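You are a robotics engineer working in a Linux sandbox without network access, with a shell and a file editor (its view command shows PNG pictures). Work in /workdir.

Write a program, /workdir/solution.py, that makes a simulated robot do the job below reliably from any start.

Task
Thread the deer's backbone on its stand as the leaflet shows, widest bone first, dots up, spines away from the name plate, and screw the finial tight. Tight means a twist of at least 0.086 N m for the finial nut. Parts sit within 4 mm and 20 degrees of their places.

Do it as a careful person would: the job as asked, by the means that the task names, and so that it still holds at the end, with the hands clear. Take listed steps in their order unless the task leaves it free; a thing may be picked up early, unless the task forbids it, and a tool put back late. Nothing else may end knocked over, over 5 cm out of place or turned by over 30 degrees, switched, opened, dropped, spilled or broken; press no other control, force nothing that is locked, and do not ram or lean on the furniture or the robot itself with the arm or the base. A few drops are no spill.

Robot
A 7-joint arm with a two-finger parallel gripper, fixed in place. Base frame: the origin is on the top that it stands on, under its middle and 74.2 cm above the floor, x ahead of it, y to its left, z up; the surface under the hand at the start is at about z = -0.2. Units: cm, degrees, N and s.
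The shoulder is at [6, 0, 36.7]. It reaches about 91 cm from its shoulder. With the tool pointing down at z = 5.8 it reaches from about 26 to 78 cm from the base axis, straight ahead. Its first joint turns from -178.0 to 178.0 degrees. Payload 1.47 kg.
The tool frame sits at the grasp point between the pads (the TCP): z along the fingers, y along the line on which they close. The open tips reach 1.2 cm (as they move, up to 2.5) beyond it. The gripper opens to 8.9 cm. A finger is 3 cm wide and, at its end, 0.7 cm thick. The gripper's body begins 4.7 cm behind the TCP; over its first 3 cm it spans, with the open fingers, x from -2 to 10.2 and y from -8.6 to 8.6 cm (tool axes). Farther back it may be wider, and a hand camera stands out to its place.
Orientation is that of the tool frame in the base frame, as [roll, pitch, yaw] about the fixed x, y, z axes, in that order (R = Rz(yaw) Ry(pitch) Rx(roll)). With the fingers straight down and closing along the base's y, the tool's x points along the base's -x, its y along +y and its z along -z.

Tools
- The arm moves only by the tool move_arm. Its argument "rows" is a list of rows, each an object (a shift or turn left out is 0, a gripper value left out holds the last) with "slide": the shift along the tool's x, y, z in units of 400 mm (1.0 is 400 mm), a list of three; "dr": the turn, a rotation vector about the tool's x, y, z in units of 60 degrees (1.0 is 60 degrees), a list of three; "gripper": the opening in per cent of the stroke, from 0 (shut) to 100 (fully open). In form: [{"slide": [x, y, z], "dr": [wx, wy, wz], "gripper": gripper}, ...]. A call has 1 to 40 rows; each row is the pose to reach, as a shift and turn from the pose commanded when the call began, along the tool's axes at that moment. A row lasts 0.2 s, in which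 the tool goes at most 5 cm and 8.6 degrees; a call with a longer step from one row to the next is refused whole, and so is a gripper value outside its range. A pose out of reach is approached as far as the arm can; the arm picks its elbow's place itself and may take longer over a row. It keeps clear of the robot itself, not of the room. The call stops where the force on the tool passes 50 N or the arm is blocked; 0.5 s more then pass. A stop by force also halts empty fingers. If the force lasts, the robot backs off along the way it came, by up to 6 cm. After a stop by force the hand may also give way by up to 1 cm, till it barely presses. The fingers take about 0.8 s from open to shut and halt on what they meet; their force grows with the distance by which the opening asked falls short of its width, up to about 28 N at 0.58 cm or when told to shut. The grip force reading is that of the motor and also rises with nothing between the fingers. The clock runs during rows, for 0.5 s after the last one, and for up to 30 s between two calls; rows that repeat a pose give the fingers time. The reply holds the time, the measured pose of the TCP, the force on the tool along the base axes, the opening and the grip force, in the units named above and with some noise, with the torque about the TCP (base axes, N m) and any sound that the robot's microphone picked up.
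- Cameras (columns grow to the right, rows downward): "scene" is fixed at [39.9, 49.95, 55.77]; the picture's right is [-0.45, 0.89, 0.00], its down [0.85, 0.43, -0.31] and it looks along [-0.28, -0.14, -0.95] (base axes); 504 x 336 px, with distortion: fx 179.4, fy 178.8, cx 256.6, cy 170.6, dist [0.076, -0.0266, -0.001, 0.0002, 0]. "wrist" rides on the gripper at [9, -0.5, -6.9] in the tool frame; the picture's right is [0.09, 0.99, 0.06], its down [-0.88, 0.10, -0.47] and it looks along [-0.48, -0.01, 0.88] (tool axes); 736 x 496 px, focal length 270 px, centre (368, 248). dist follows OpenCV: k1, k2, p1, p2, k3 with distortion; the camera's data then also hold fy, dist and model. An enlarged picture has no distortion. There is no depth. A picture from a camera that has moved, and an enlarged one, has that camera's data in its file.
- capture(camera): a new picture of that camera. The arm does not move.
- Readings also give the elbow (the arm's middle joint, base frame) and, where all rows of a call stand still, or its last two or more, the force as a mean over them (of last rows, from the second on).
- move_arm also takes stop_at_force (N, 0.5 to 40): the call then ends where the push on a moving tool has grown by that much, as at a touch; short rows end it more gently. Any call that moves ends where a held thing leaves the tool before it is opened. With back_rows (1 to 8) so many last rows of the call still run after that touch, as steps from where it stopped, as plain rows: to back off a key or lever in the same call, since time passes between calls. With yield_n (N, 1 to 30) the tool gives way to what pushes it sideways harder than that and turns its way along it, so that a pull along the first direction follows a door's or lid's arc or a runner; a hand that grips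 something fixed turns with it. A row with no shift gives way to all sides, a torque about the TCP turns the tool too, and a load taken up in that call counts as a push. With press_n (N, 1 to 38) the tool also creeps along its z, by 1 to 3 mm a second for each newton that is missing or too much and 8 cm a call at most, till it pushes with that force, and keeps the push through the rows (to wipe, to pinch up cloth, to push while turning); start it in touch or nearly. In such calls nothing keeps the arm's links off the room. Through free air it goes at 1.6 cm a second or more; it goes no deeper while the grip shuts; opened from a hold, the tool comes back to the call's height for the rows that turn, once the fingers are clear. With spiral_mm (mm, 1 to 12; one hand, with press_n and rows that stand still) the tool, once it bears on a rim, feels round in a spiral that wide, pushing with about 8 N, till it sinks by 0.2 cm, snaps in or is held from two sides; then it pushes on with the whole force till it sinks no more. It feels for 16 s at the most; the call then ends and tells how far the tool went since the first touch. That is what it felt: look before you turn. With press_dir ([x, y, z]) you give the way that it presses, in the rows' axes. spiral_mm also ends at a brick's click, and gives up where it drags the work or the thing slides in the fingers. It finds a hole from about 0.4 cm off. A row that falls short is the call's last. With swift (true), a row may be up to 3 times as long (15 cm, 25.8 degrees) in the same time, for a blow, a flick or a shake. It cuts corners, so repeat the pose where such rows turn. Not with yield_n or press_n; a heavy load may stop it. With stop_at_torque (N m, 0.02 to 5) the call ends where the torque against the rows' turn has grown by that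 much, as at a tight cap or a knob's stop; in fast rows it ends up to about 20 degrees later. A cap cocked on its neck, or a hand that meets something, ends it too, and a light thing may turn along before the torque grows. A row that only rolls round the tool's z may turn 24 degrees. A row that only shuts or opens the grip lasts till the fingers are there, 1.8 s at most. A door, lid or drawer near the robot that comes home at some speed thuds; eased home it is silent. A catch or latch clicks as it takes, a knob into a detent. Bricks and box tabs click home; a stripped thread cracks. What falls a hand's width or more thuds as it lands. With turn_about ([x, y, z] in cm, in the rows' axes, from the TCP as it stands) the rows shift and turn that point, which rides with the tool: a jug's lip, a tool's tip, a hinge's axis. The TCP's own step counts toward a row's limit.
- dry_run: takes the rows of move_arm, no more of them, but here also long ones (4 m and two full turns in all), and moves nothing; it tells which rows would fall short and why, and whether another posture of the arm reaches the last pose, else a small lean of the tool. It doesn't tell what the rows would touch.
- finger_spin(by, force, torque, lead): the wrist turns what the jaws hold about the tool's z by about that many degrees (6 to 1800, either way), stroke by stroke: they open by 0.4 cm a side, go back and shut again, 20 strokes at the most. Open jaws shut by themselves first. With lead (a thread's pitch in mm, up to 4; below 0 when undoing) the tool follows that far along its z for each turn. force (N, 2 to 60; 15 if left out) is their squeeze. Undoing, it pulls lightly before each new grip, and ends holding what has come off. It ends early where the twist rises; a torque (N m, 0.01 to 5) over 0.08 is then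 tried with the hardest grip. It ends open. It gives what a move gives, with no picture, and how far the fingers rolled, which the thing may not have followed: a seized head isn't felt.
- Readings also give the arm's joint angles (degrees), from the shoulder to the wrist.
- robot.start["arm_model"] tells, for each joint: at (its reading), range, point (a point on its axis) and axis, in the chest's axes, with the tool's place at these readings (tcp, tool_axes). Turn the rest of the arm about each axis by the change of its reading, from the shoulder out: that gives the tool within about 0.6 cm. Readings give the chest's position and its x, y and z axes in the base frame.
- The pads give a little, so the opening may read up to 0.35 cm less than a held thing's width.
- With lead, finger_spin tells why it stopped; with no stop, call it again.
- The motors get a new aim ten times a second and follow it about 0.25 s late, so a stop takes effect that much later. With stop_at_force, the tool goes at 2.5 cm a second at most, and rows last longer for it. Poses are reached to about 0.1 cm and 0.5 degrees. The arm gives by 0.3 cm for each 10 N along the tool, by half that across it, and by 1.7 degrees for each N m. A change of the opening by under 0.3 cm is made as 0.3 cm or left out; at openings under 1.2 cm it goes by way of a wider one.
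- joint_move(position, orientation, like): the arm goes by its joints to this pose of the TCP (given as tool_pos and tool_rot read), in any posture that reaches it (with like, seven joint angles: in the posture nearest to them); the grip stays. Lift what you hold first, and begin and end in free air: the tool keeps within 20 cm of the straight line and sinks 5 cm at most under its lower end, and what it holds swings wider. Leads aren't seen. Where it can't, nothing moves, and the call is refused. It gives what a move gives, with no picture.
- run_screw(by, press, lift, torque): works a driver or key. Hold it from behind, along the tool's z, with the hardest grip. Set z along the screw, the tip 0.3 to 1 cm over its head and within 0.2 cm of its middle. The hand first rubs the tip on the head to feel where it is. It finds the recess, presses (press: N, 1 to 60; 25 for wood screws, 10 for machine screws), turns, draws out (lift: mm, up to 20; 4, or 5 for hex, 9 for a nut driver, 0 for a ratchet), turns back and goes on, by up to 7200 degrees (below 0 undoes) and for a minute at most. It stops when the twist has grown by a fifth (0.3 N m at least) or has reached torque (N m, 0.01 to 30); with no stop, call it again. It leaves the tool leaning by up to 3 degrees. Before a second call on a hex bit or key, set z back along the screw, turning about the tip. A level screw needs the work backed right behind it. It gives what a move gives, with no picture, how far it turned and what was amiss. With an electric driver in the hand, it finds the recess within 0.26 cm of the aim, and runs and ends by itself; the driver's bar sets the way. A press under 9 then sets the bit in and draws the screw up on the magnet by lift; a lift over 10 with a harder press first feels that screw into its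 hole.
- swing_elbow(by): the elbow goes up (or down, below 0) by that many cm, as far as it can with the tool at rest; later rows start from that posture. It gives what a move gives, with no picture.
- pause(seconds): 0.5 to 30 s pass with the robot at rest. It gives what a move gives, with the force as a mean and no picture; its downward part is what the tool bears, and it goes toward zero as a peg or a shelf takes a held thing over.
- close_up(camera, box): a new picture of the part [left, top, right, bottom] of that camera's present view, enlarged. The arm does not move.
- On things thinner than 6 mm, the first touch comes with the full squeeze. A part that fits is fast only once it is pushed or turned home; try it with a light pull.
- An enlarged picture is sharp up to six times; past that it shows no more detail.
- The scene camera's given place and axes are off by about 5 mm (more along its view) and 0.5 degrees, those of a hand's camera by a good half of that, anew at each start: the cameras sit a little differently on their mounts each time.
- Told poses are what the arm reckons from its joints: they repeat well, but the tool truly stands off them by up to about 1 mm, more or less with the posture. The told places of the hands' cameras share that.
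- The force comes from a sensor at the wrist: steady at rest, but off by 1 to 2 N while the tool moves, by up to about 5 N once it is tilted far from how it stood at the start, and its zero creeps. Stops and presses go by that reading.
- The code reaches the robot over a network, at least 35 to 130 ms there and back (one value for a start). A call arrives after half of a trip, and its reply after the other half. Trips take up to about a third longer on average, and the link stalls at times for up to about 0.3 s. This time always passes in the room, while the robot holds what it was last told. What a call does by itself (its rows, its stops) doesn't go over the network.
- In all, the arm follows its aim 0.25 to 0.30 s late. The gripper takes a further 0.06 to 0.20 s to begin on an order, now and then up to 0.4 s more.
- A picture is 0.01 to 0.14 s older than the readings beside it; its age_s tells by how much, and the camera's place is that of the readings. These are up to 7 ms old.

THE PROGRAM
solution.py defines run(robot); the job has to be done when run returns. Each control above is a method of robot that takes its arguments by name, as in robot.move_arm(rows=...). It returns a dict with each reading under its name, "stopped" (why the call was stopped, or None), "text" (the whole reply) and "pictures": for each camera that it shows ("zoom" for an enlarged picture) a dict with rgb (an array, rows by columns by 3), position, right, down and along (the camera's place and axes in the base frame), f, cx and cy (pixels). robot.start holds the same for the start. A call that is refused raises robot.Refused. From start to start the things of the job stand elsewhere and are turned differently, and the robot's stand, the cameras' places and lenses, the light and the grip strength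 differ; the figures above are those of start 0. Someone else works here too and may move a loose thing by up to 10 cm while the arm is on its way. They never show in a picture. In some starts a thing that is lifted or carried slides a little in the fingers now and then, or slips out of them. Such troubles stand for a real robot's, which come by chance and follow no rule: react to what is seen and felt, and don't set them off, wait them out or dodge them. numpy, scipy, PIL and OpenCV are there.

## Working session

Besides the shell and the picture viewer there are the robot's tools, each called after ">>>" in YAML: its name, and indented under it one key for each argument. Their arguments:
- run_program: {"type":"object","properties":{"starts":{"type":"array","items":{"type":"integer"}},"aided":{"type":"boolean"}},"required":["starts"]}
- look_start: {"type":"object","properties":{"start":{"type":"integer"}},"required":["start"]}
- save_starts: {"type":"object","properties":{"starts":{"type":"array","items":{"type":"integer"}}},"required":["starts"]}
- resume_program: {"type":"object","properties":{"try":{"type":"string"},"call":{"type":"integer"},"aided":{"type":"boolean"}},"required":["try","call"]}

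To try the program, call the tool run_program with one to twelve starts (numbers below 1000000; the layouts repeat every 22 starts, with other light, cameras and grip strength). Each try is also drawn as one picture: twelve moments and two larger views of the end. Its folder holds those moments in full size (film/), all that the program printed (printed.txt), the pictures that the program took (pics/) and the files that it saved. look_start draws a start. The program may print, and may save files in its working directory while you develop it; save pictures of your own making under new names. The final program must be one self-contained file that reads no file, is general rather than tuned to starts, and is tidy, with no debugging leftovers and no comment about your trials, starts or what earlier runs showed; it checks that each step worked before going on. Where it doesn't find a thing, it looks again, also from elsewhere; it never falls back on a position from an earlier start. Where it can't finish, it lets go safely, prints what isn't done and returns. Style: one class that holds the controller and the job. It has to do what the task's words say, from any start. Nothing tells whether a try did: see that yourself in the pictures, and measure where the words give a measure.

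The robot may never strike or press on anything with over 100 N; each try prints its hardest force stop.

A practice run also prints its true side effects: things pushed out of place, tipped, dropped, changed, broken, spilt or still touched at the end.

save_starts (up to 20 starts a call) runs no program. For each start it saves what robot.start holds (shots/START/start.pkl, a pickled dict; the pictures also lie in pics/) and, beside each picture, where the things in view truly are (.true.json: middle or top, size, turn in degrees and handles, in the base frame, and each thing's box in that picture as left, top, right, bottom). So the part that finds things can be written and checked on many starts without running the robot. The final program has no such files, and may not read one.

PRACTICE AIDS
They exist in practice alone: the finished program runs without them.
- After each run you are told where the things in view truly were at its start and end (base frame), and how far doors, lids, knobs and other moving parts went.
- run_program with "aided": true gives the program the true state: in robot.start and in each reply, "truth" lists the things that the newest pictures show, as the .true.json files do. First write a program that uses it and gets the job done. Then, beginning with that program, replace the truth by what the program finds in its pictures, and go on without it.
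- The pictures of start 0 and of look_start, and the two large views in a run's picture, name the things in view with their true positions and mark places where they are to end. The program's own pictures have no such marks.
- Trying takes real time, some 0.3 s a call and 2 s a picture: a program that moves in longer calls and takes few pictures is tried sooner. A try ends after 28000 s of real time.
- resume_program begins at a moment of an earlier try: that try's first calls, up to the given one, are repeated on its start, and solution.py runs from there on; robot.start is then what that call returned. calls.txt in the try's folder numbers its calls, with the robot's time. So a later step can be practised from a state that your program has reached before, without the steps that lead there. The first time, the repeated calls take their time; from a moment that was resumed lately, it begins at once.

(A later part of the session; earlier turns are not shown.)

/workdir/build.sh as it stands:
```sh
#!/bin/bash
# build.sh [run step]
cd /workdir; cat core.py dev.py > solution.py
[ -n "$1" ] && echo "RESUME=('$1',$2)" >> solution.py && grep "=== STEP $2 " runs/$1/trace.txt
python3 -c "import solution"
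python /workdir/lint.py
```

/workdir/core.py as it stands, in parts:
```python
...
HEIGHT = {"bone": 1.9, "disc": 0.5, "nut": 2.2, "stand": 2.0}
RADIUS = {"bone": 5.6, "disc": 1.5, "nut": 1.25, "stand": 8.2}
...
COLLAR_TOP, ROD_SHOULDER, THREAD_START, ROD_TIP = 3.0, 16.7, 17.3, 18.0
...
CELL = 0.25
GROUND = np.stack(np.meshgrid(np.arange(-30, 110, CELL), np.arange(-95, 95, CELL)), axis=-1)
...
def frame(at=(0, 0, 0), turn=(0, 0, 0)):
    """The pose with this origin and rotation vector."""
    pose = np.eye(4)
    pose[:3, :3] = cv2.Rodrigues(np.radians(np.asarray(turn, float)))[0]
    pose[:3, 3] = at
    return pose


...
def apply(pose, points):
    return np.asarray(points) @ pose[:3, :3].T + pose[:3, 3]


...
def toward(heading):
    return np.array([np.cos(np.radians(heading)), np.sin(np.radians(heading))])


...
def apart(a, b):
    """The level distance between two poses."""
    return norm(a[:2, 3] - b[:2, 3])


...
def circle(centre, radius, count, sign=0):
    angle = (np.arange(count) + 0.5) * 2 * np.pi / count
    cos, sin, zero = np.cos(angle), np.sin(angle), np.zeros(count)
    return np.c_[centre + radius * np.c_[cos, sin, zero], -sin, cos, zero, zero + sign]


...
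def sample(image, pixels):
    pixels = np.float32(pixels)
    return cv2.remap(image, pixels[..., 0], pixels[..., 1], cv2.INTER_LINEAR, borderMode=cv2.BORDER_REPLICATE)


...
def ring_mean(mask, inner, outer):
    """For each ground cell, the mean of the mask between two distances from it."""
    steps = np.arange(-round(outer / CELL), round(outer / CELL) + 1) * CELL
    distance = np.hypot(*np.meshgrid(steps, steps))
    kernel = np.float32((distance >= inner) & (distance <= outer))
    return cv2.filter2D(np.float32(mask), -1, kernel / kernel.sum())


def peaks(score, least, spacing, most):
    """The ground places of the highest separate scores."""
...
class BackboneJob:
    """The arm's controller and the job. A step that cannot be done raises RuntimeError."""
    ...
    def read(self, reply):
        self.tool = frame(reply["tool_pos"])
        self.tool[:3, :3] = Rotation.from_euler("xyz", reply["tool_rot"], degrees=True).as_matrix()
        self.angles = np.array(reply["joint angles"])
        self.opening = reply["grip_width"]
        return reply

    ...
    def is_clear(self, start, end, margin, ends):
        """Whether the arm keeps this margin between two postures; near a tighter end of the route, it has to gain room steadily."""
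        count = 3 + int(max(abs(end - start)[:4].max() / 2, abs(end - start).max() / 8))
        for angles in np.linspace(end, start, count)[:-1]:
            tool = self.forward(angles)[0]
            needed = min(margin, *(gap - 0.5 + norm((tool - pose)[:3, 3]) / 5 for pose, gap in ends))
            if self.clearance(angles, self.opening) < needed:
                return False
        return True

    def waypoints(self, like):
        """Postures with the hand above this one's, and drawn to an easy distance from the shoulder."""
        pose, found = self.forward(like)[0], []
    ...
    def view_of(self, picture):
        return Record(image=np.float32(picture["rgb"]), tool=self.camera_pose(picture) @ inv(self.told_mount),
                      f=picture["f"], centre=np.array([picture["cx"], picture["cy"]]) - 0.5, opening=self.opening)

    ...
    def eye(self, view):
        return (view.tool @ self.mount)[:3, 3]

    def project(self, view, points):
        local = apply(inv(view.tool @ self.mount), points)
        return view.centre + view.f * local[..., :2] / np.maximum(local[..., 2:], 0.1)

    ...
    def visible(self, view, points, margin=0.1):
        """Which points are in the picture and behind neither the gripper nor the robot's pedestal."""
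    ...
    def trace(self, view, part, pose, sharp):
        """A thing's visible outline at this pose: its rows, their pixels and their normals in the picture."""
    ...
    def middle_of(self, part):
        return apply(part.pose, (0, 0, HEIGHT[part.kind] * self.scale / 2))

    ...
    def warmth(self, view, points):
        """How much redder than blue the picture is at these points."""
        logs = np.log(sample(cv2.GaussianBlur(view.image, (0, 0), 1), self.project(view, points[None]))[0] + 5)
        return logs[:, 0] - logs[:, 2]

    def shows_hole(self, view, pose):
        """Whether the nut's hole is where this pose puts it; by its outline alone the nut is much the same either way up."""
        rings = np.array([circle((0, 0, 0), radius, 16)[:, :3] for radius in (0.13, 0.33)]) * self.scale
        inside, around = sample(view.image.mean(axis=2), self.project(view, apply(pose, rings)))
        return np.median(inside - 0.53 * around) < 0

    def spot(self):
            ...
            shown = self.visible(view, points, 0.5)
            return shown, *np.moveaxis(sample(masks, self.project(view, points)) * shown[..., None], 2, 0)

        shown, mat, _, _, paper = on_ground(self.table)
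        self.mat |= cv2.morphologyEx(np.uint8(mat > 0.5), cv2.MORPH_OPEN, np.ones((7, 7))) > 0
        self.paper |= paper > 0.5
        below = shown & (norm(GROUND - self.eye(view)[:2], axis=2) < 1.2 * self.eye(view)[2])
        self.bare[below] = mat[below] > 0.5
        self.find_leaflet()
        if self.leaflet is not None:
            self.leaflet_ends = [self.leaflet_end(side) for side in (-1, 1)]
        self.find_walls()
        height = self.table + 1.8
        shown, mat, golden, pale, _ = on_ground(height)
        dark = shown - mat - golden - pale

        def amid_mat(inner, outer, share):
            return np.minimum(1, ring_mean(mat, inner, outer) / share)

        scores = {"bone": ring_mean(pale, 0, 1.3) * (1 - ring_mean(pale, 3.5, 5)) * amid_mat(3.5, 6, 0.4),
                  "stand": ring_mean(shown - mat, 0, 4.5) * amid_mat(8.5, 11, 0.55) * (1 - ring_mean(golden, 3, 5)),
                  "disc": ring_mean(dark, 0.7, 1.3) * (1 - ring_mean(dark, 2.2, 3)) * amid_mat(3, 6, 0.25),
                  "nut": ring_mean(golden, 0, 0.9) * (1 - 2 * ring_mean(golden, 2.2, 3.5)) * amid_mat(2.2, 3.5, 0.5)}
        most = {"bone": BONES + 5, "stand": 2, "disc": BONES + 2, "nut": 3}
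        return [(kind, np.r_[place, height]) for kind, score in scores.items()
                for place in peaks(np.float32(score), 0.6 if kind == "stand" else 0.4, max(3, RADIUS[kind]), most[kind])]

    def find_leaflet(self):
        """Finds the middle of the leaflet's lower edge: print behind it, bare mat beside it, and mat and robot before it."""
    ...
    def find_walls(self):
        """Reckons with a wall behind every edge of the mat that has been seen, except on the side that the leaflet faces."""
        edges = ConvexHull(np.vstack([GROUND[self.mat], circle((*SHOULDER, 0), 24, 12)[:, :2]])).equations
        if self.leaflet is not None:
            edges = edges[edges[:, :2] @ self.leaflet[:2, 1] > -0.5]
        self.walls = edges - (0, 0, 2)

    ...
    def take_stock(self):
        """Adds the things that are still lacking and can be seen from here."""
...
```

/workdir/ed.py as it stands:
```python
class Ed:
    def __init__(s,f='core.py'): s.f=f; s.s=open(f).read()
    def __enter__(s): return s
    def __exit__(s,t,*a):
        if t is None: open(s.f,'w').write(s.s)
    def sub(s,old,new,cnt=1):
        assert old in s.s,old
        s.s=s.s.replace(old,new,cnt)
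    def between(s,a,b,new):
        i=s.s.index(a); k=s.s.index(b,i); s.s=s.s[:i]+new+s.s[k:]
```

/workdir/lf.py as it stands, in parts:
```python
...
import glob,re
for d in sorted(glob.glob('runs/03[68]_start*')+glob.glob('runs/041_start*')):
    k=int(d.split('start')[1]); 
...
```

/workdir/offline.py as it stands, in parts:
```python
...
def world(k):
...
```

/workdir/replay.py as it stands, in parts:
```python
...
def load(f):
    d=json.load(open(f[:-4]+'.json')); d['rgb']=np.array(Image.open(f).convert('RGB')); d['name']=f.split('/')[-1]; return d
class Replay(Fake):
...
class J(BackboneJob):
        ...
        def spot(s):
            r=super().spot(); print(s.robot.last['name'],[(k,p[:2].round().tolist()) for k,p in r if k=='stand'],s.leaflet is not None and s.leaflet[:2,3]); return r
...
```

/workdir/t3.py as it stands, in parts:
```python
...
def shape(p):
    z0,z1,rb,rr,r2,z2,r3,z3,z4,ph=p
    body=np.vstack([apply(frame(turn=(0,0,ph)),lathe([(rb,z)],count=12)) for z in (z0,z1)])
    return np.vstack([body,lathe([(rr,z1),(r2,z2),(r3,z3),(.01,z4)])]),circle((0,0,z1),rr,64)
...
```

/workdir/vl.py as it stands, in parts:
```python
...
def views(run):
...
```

View /workdir/v/a.png

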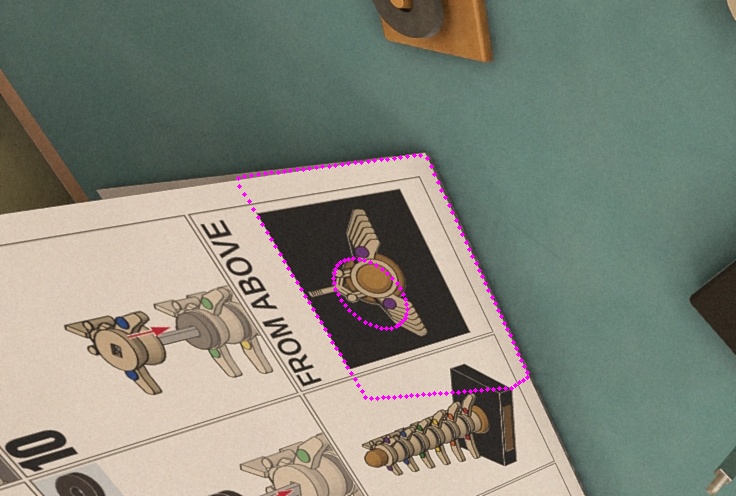

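```bash
cd /workdir; cat > st1.py <<'E'
from replay import *
import core, inspect as I, re, textwrap
src=textwrap.dedent(I.getsource(BackboneJob.spot)).replace('    scores = {','    self.M=dict(shown=shown,mat=mat,golden=golden,pale=pale,dark=dark,yellow=sample(yellow,self.project(view,np.dstack([GROUND,np.full(GROUND.shape[:2],height)]))))\n    scores = {').replace('self.find_leaflet()','').replace('self.find_walls()','')
ns={}; exec(src,core.__dict__,ns); J.spot=ns['spot']
out=[]
for d in sorted(glob.glob('runs/03[68]_start*')+glob.glob('runs/04[123]_start*')):
    run=d[5:]; k=int(run.split('start')[1]); true=world(k%22).stand.pose[:2,3]
    r=Replay(run); j=J(r)
    for f in [f for f in r.files[1:] if 'wrist' in f and int(f.split('/')[-1][:3])<70][:4]:
        c=[p for kk,p in j.spot() if kk=='stand']; v=j.lens
        ring=np.c_[true+7*np.array([toward(a) for a in range(0,360,30)]),np.full(12,1.5)]
        vis=j.visible(v,ring).mean()>.85 and norm(true-j.eye(v)[:2])<1.1*j.eye(v)[2]
        out.append(dict(run=run,name=r.last['name'],true=true,vis=vis,eye=j.eye(v),M={a:np.float16(b) for a,b in j.M.items()},rank=next((i for i,p in enumerate(c) if norm(p[:2]-true)<2.5),None)))
pickle.dump(out,open('/tmp/st.pkl','wb'))
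from collections import Counter
print(len(out),Counter(o['rank'] for o in out if o['vis']))
for o in out:
    if o['vis'] and o['rank']!=0:
        M={a:np.float32(b) for a,b in o['M'].items()}; c,rw=np.round((o['true']-GROUND[0,0])/CELL).astype(int)
        print(o['run'],o['name'][:3],o['rank'],*['%s %.2f'%(n,ring_mean(M[m],a,b)[rw,c]) for n,m,a,b in(('matin','mat',0,4.5),('matout','mat',8.5,11),('gold35','golden',3,5),('gold0','golden',0,1.8),('pale','pale',3,5),('y0','yellow',0,1.8),('y35','yellow',3,4.5))])
E
time python st1.py
```

```text
173 Counter({0: 54, 1: 42, None: 41})
036_start132 025 None matin 0.00 matout 0.92 gold35 0.00 gold0 0.99 pale 0.41 y0 1.11 y35 0.20
036_start132 062 None matin 0.00 matout 0.93 gold35 0.00 gold0 1.00 pale 0.39 y0 1.10 y35 0.20
036_start133 003 None matin 0.00 matout 0.75 gold35 0.00 gold0 1.00 pale 0.00 y0 1.07 y35 0.36
036_start133 022 1 matin 0.00 matout 0.81 gold35 0.00 gold0 0.80 pale 0.57 y0 0.89 y35 0.18
036_start134 003 None matin 0.00 matout 0.96 gold35 0.15 gold0 0.86 pale -0.00 y0 1.35 y35 0.45
036_start134 023 None matin 0.00 matout 0.97 gold35 0.00 gold0 0.97 pale 0.06 y0 1.28 y35 0.20
036_start136 003 None matin 0.00 matout 0.99 gold35 0.00 gold0 0.99 pale 0.00 y0 1.02 y35 0.13
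036_start136 036 1 matin 0.00 matout 0.85 gold35 0.02 gold0 0.88 pale 0.00 y0 0.98 y35 0.20
036_start137 003 None matin 0.00 matout 0.94 gold35 0.04 gold0 0.93 pale 0.00 y0 1.37 y35 0.43
036_start137 020 None matin 0.00 matout 0.93 gold35 0.00 gold0 0.97 pale 0.62 y0 1.27 y35 0.25
036_start138 031 None matin 0.00 matout 1.00 gold35 0.09 gold0 0.60 pale 0.02 y0 0.77 y35 0.29
036_start139 003 1 matin 0.00 matout 0.93 gold35 0.00 gold0 0.99 pale 0.82 y0 1.12 y35 0.17
036_start139 025 1 matin 0.02 matout 0.99 gold35 0.00 gold0 0.99 pale 0.09 y0 1.21 y35 0.21
036_start140 003 1 matin 0.00 matout 0.95 gold35 0.00 gold0 0.99 pale 0.00 y0 1.00 y35 0.31
036_start140 021 None matin 0.02 matout 0.97 gold35 0.00 gold0 0.49 pale 0.77 y0 0.68 y35 0.14
036_start141 003 1 matin 0.00 matout 1.00 gold35 0.08 gold0 0.96 pale 0.01 y0 1.25 y35 0.38
036_start141 020 None matin 0.00 matout 1.00 gold35 0.00 gold0 0.94 pale 0.03 y0 1.05 y35 0.25
036_start142 024 1 matin 0.00 matout 0.96 gold35 0.00 gold0 0.49 pale 0.45 y0 0.64 y35 0.05
036_start143 028 None matin 0.00 matout 0.85 gold35 0.02 gold0 0.90 pale 0.34 y0 1.04 y35 0.25
036_start143 043 1 matin 0.00 matout 0.90 gold35 0.00 gold0 0.99 pale 0.08 y0 1.22 y35 0.30
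038_start144 026 None matin 0.01 matout 1.00 gold35 0.00 gold0 0.88 pale 0.48 y0 0.86 y35 0.09
038_start145 003 1 matin 0.00 matout 0.98 gold35 0.00 gold0 1.00 pale -0.00 y0 1.19 y35 0.39
038_start145 023 1 matin 0.01 matout 0.96 gold35 0.00 gold0 0.95 pale 0.15 y0 0.99 y35 0.29
038_start145 049 1 matin 0.00 matout 0.70 gold35 0.01 gold0 1.00 pale 0.00 y0 1.24 y35 0.40
038_start146 003 None matin 0.00 matout 0.95 gold35 0.02 gold0 1.00 pale 0.00 y0 1.17 y35 0.40
038_start146 033 1 matin 0.00 matout 0.62 gold35 0.00 gold0 1.00 pale -0.00 y0 1.19 y35 0.39
038_start146 038 None matin 0.00 matout 0.94 gold35 0.00 gold0 0.99 pale 0.09 y0 0.99 y35 0.20
038_start148 030 None matin 0.00 matout 0.97 gold35 0.00 gold0 0.99 pale 0.02 y0 1.10 y35 0.24
038_start149 032 None matin 0.01 matout 0.75 gold35 0.01 gold0 0.64 pale 0.02 y0 0.71 y35 0.21
038_start150 003 None matin 0.00 matout 0.90 gold35 0.00 gold0 1.00 pale 0.00 y0 0.94 y35 0.17
038_start151 003 None matin 0.00 matout 0.93 gold35 0.03 gold0 1.00 pale -0.00 y0 1.43 y35 0.36
038_start152 037 1 matin 0.00 matout 0.95 gold35 0.02 gold0 1.00 pale 0.00 y0 1.64 y35 0.44
038_start153 003 1 matin 0.00 matout 1.00 gold35 0.00 gold0 0.92 pale 0.45 y0 0.87 y35 0.18
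038_start155 003 None matin 0.01 matout 0.75 gold35 0.00 gold0 1.00 pale 0.00 y0 1.33 y35 0.39
038_start155 033 1 matin 0.00 matout 0.76 gold35 0.00 gold0 1.00 pale 0.00 y0 1.30 y35 0.32
038_start155 042 1 matin 0.00 matout 0.77 gold35 0.00 gold0 1.00 pale 0.00 y0 1.31 y35 0.38
041_start144 026 None matin 0.01 matout 1.00 gold35 0.00 gold0 0.88 pale 0.48 y0 0.85 y35 0.08
041_start157 003 None matin 0.00 matout 0.87 gold35 0.04 gold0 1.00 pale 0.00 y0 1.17 y35 0.39
041_start157 014 1 matin 0.00 matout 0.93 gold35 0.00 gold0 0.64 pale 0.12 y0 0.83 y35 0.22
041_start158 003 None matin 0.00 matout 1.00 gold35 0.00 gold0 0.92 pale -0.00 y0 1.06 y35 0.15
041_start158 023 1 matin 0.00 matout 1.00 gold35 0.00 gold0 0.99 pale 0.01 y0 1.01 y35 0.14
041_start159 003 1 matin 0.00 matout 0.94 gold35 0.00 gold0 0.97 pale -0.00 y0 1.27 y35 0.30
041_start159 017 None matin 0.00 matout 0.94 gold35 0.00 gold0 0.93 pale 0.27 y0 1.13 y35 0.23
041_start159 035 1 matin 0.00 matout 0.81 gold35 0.05 gold0 0.99 pale 0.00 y0 1.38 y35 0.38
041_start161 021 None matin 0.01 matout 1.00 gold35 0.00 gold0 0.97 pale 0.30 y0 0.97 y35 0.09
041_start162 003 1 matin 0.00 matout 0.94 gold35 0.01 gold0 1.00 pale 0.00 y0 1.08 y35 0.34
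041_start162 019 1 matin 0.00 matout 0.97 gold35 0.00 gold0 0.98 pale 0.02 y0 0.97 y35 0.24
041_start164 027 1 matin 0.00 matout 0.97 gold35 0.00 gold0 1.00 pale 0.52 y0 0.99 y35 0.11
041_start165 029 None matin 0.00 matout 0.92 gold35 0.00 gold0 0.74 pale 0.85 y0 0.84 y35 0.13
042_start166 003 1 matin 0.00 matout 1.00 gold35 0.05 gold0 0.82 pale 0.00 y0 0.86 y35 0.35
042_start166 018 1 matin 0.03 matout 1.00 gold35 0.00 gold0 0.88 pale 0.04 y0 0.83 y35 0.22
042_start167 003 1 matin 0.00 matout 0.98 gold35 0.00 gold0 0.96 pale 0.01 y0 0.98 y35 0.14
042_start167 025 1 matin 0.00 matout 0.97 gold35 0.00 gold0 1.00 pale 0.22 y0 0.99 y35 0.09
042_start167 055 1 matin 0.00 matout 0.76 gold35 0.00 gold0 1.00 pale 0.00 y0 1.11 y35 0.17
042_start168 003 None matin 0.00 matout 0.94 gold35 0.01 gold0 0.73 pale 0.34 y0 0.90 y35 0.09
042_start169 003 None matin 0.01 matout 0.91 gold35 0.01 gold0 1.00 pale 0.00 y0 1.14 y35 0.42
042_start170 003 1 matin 0.00 matout 0.98 gold35 0.00 gold0 0.89 pale 0.22 y0 0.83 y35 0.14
042_start170 029 None matin 0.00 matout 0.97 gold35 0.00 gold0 0.98 pale 0.01 y0 0.88 y35 0.17
042_start171 025 None matin 0.00 matout 1.00 gold35 0.00 gold0 0.46 pale 0.89 y0 0.72 y35 0.21
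042_start172 003 None matin 0.00 matout 0.90 gold35 0.00 gold0 0.73 pale 0.28 y0 0.93 y35 0.18
042_start172 026 1 matin 0.00 matout 0.91 gold35 0.00 gold0 0.67 pale 0.38 y0 0.85 y35 0.16
042_start174 044 1 matin 0.00 matout 0.94 gold35 0.04 gold0 0.98 pale 0.00 y0 1.32 y35 0.44
042_start175 025 None matin 0.00 matout 1.00 gold35 0.00 gold0 0.97 pale 0.29 y0 1.08 y35 0.18
043_start177 003 None matin 0.01 matout 0.78 gold35 0.00 gold0 0.96 pale 0.01 y0 0.87 y35 0.17
043_start178 003 1 matin 0.00 matout 0.97 gold35 0.06 gold0 0.98 pale -0.00 y0 1.57 y35 0.41
043_start178 022 None matin 0.00 matout 0.98 gold35 0.00 gold0 0.96 pale 0.04 y0 1.27 y35 0.23
043_start178 037 None matin 0.00 matout 0.83 gold35 0.00 gold0 0.79 pale 0.44 y0 0.89 y35 0.17
043_start179 003 None matin 0.00 matout 0.88 gold35 0.05 gold0 0.99 pale 0.00 y0 1.08 y35 0.37
043_start179 013 1 matin 0.00 matout 0.93 gold35 0.00 gold0 0.73 pale 0.15 y0 0.84 y35 0.19
043_start180 003 1 matin 0.00 matout 0.99 gold35 0.00 gold0 0.95 pale 0.00 y0 1.19 y35 0.18
043_start180 026 1 matin 0.00 matout 1.00 gold35 0.00 gold0 0.64 pale 0.74 y0 0.83 y35 0.09
043_start181 003 None matin 0.01 matout 0.91 gold35 0.00 gold0 1.00 pale 0.00 y0 1.20 y35 0.19
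043_start181 025 1 matin 0.00 matout 0.92 gold35 0.00 gold0 0.95 pale 0.00 y0 1.06 y35 0.15
043_start183 003 1 matin 0.00 matout 0.99 gold35 0.00 gold0 0.98 pale 0.10 y0 1.10 y35 0.22
043_start184 003 1 matin 0.01 matout 0.97 gold35 0.01 gold0 0.92 pale 0.00 y0 1.23 y35 0.41
043_start185 003 None matin 0.00 matout 1.00 gold35 0.08 gold0 0.95 pale 0.00 y0 1.08 y35 0.39
043_start185 035 1 matin 0.00 matout 0.85 gold35 0.00 gold0 0.99 pale 0.00 y0 1.14 y35 0.34
043_start186 003 None matin 0.00 matout 0.96 gold35 0.07 gold0 0.93 pale 0.00 y0 1.09 y35 0.28
043_start187 003 None matin 0.00 matout 0.86 gold35 0.00 gold0 0.68 pale 0.00 y0 0.69 y35 0.18
043_start187 017 1 matin 0.00 matout 0.92 gold35 0.00 gold0 0.35 pale 0.08 y0 0.64 y35 0.05
043_start187 038 1 matin -0.00 matout 0.92 gold35 0.00 gold0 0.81 pale 0.00 y0 0.74 y35 0.09
043_start188 027 None matin 0.02 matout 1.00 gold35 0.00 gold0 0.68 pale 0.22 y0 0.66 y35 0.05
043_start188 048 1 matin 0.00 matout 1.00 gold35 0.00 gold0 0.88 pale 0.03 y0 0.76 y35 0.07
real	1m47.451s
user	2m17.803s
sys	0m4.217s
```

```bash
cd /workdir; cat > st2.py <<'E'
from offline import *
from collections import Counter
out=pickle.load(open('/tmp/st.pkl','rb'))
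def A(M,share,w,g): return ring_mean(M['shown']-M['mat'],0,4.5)*np.minimum(1,ring_mean(M['mat'],8.5,11)/share)*(1-ring_mean(M['golden'],3,5))*np.minimum(1,w+ring_mean(M['golden'],0,1.8)*g)
for args in ((.55,.65,.5),(.7,.65,.5),(.7,.65,.35),(.8,.65,.35),(.7,.5,.5)):
    R=[];S=[];F=[]
    for o in out:
        M={a:np.float32(b) for a,b in o['M'].items()}; s=np.float32(A(M,*args)); c=peaks(s,.6,8.2,2)
        val=lambda p:s[tuple(np.round((p-GROUND[0,0])/CELL).astype(int)[::-1])]
        r=next((i for i,p in enumerate(c) if norm(p-o['true'])<2.5),None)
        F+=[val(p) for p in c if norm(p-o['true'])>2.5]
        if o['vis']: R.append(r); S+=[(val(c[r]),norm(c[r]-o['true']))] if r is not None else []
    print(args,Counter(R),'true min %.2f'%min(S)[0],'off',np.percentile([x[1] for x in S],[50,95,100]).round(2).tolist(),'false',len(F),np.percentile(F,[50,95,100]).round(2).tolist() if F else '')
E
python st2.py
cat > st3.py <<'E'
from replay import *
import re
# colour round the fitted stand outline, over all accepted stand sightings in dev runs
def stats(j,view,part):
    outline,pixels,normals=j.trace(view,Record(kind='stand',load=1),part.pose,True)
    mid=j.project(view,j.middle_of(part))
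    logs=np.log(sample(cv2.GaussianBlur(view.image,(0,0),1.5),mid+(pixels-mid)*np.array([.85,1.2])[:,None,None])+5)
    red=logs[...,0]-logs[...,1]; d=red[0]-red[1]
    col=np.median(j.warmth(view,apply(part.pose,circle((0,0,2.9),1.3,24)[:,:3]*j.scale)))
    top=np.median(j.warmth(view,apply(part.pose,circle((0,0,2),3.8,24)[:,:3]*j.scale)))
    return (d>.15).mean(),np.median(d),col,col-top
rows=[]
for d in sorted(glob.glob('runs/03[68]_start*')+glob.glob('runs/04[12]_start*')):
    r=Replay(d[5:]); j=J(r); V={}
    with open(d+'/views.pkl','rb') as f:
        while True:
            try: v=pickle.load(f); V[v['pic']]=v
            except EOFError: break
    true=world(int(d.split('start')[1])%22).stand.pose
    for m in re.finditer(r'refine stand pic\[(\d+)\] q([\d.]+) \[(.*?)\] yaw (\S+)',open(d+'/trace.txt').read()):
        pic,q=int(m[1]),float(m[2]); v=V[pic]; j.mount,j.told_mount,j.scale=v['mount'],v['told'],v['scale']; j.opening=v['opening']
        view=j.view_of(load(r.files[pic-1])); view.tool=v['tool']; view.f=v['f']; view.centre=v['centre']
        p=Record(kind='stand',pose=frame([float(x) for x in m[3].split()],(0,0,float(m[4]))))
        rows.append((apart(p.pose,true)<2.5,bool(v['stand'] and v['stand'][1]),q,*stats(j,view,p)))
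a=np.array(rows,float); np.set_printoptions(precision=2)
for name,s in(('true bare',(a[:,0]>0)&(a[:,1]==0)&(a[:,2]>.6)),('true loaded',(a[:,0]>0)&(a[:,1]>0)&(a[:,2]>.6)),('false',a[:,0]==0)):
    print(name,s.sum()); print(np.percentile(a[s,2:],[0,2,50,98,100],axis=0))
j=J(Replay('043_start178')); j.take_stock(); print(stats(j,j.stand.view,j.stand))
E
python st3.py
```

```text
(0.55, 0.65, 0.5) Counter({0: 137}) true min 0.74 off [0.53, 1.04, 1.74] false 156 [0.65, 0.75, 0.84]
(0.7, 0.65, 0.5) Counter({0: 137}) true min 0.74 off [0.51, 1.06, 1.74] false 104 [0.65, 0.67, 0.69]
(0.7, 0.65, 0.35) Counter({0: 137}) true min 0.71 off [0.49, 1.08, 1.74] false 96 [0.65, 0.65, 0.65]
(0.8, 0.65, 0.35) Counter({0: 137}) true min 0.70 off [0.5, 1.08, 1.74] false 56 [0.63, 0.65, 0.65]
(0.7, 0.5, 0.5) Counter({0: 136, None: 1}) true min 0.74 off [0.46, 1.08, 1.74] false 4 [0.61, 0.64, 0.64]
true bare 170
[[0.61 0.7  0.2  0.78 0.58]
 [0.63 0.84 0.21 0.79 0.64]
 [0.92 0.98 0.33 1.1  0.83]
 [1.   1.   0.46 1.67 1.29]
 [1.   1.   0.51 2.01 1.54]]
true loaded 504
[[ 0.61  0.07 -0.    0.08 -0.15]
 [ 0.65  0.71  0.23  0.21 -0.02]
 [ 0.83  0.9   0.32  0.34  0.06]
 [ 0.97  1.    0.44  0.5   0.16]
 [ 0.98  1.    0.46  0.55  0.23]]
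false 19
[[ 0.26  0.23  0.    0.14 -0.01]
 [ 0.29  0.25  0.    0.15 -0.01]
 [ 0.43  0.42  0.02  0.2   0.  ]
 [ 0.56  0.66  0.32  0.36  0.05]
 [ 0.57  0.7   0.32  0.38  0.05]]
(np.float64(0.5327868852459017), np.float32(0.24654698), np.float32(0.36390758), np.float32(0.20311725))
```

```bash
cd /workdir; python - <<'E'
from ed import Ed
with Ed() as e:
    e.sub("""        scores = {"bone":""","""        collar = np.minimum(1, 0.65 + ring_mean(golden, 0, 1.8) / 2) * (1 - ring_mean(golden, 3, 5))
        scores = {"bone":""")
    e.sub("""amid_mat(8.5, 11, 0.55) * (1 - ring_mean(golden, 3, 5)),""","""amid_mat(8.5, 11, 0.7) * collar,""")
    e.sub("""            return False
        if kind == "nut":
            from_below""","""            return False
        if kind == "stand" and not part.load and not self.shows_collar(view, part.pose):
            return False
        if kind == "nut":
            from_below""")
    e.sub("""    def shows_hole(self, view, pose):""","""    def shows_collar(self, view, pose):
        \"\"\"Whether the bare stand's brass collar is where this pose puts it.\"\"\"
        collar, base = (np.median(self.warmth(view, apply(pose, circle((0, 0, z), radius, 24)[:, :3] * self.scale)))
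                        for radius, z in ((1.3, COLLAR_TOP), (3.8, HEIGHT["stand"])))
        return collar - base > 0.35

    def shows_hole(self, view, pose):""")
E
cat > st4.py <<'E'
from offline import *
from collections import Counter
out=pickle.load(open('/tmp/st.pkl','rb')); R={k:Counter() for k in('bone','disc','nut')}; W={}
for o in out:
    M={a:np.float32(b) for a,b in o['M'].items()}; mat,pale,dark,golden=M['mat'],M['pale'],M['dark'],M['golden']
    am=lambda a,b,s:np.minimum(1,ring_mean(mat,a,b)/s)
    S={"bone": ring_mean(pale, 0, 1.3) * (1 - ring_mean(pale, 3.5, 5)) * am(3.5, 6, 0.4),
       "disc": ring_mean(dark, 0.7, 1.3) * (1 - ring_mean(dark, 2.2, 3)) * am(3, 6, 0.25),
       "nut": ring_mean(golden, 0, 0.9) * (1 - 2 * ring_mean(golden, 2.2, 3.5)) * am(2.2, 3.5, 0.5)}
    k=int(o['run'].split('start')[1])%22
    if k not in W: W[k]=world(k)
    sh=ring_mean(M['shown'],0,3)
    for kind,most in(('bone',11),('disc',8),('nut',3)):
        c=peaks(np.float32(S[kind]),.4,max(3,RADIUS[kind]),40)
        for p in W[k].loose:
            t=p.pose[:2,3]; ix=tuple(np.round((t-GROUND[0,0])/CELL).astype(int)[::-1])
            if p.kind==kind and sh[ix]>.98 and norm(t-o['eye'][:2])<1.1*o['eye'][2]:
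                r=next((i for i,q in enumerate(c) if norm(q-t)<1.8),None)
                R[kind]['ok' if r is not None and r<most else 'cut' if r is not None else 'miss']+=1
print(R)
E
python st4.py; python - <<'E'
from replay import *
j=J(Replay('043_start178'))
for _ in range(4): print([(p[:2].round().tolist()) for k,p in j.spot() if k=='stand'])
v=j.view_of(load('runs/043_start178/pics/013_zoom.png')); print(j.shows_collar(v,frame((49.6,-50.6,-.7),(0,0,8))))
E
```

```text
{'bone': Counter({'ok': 666, 'miss': 31, 'cut': 3}), 'disc': Counter({'ok': 556, 'miss': 20, 'cut': 16}), 'nut': Counter({'ok': 105, 'miss': 1})}
[[52.0, -25.0]]
[[51.0, -24.0], [13.0, -28.0]]
[[51.0, -24.0], [27.0, -42.0]]
[]
False
```

```bash
cd /workdir; cp core.py keep/core_v13.py; ./build.sh; echo "DRILL=lambda r:[]" >> solution.py
cat > prep.py <<'E'
import sys,re,glob
from offline import *
for d in sorted(glob.glob(f'runs/{sys.argv[1]}_start*')):
    t=open(d+'/trace.txt').read(); k=int(d.split('start')[1]); w=world(k%22)
    st=re.findall(r'< inspect stand0 \[(.*?)\] yaw (\S+)',t); p=np.array([float(x) for x in st[-1][0].split()]) if st else None
    adj=re.findall(r'adjust (\w+) (\d+).*scale (\S+) table (\S+)',t)
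    blk=t.split('adjust True')[-1]
    print(k,'spots',t.count('spot pic'),'adj',adj,'true %.3f %.2f'%(w.scale,w.table),'stand err',None if p is None else p-w.stand.pose[:3,3],'parts',[len(re.findall(r'^     %s '%x,blk,re.M)) for x in('bone','disc','nut')],'plate',re.findall(r'sees_name_plate (\w)',t),'stops',t.count('STOP'))
E
```

```text
(no output)
```

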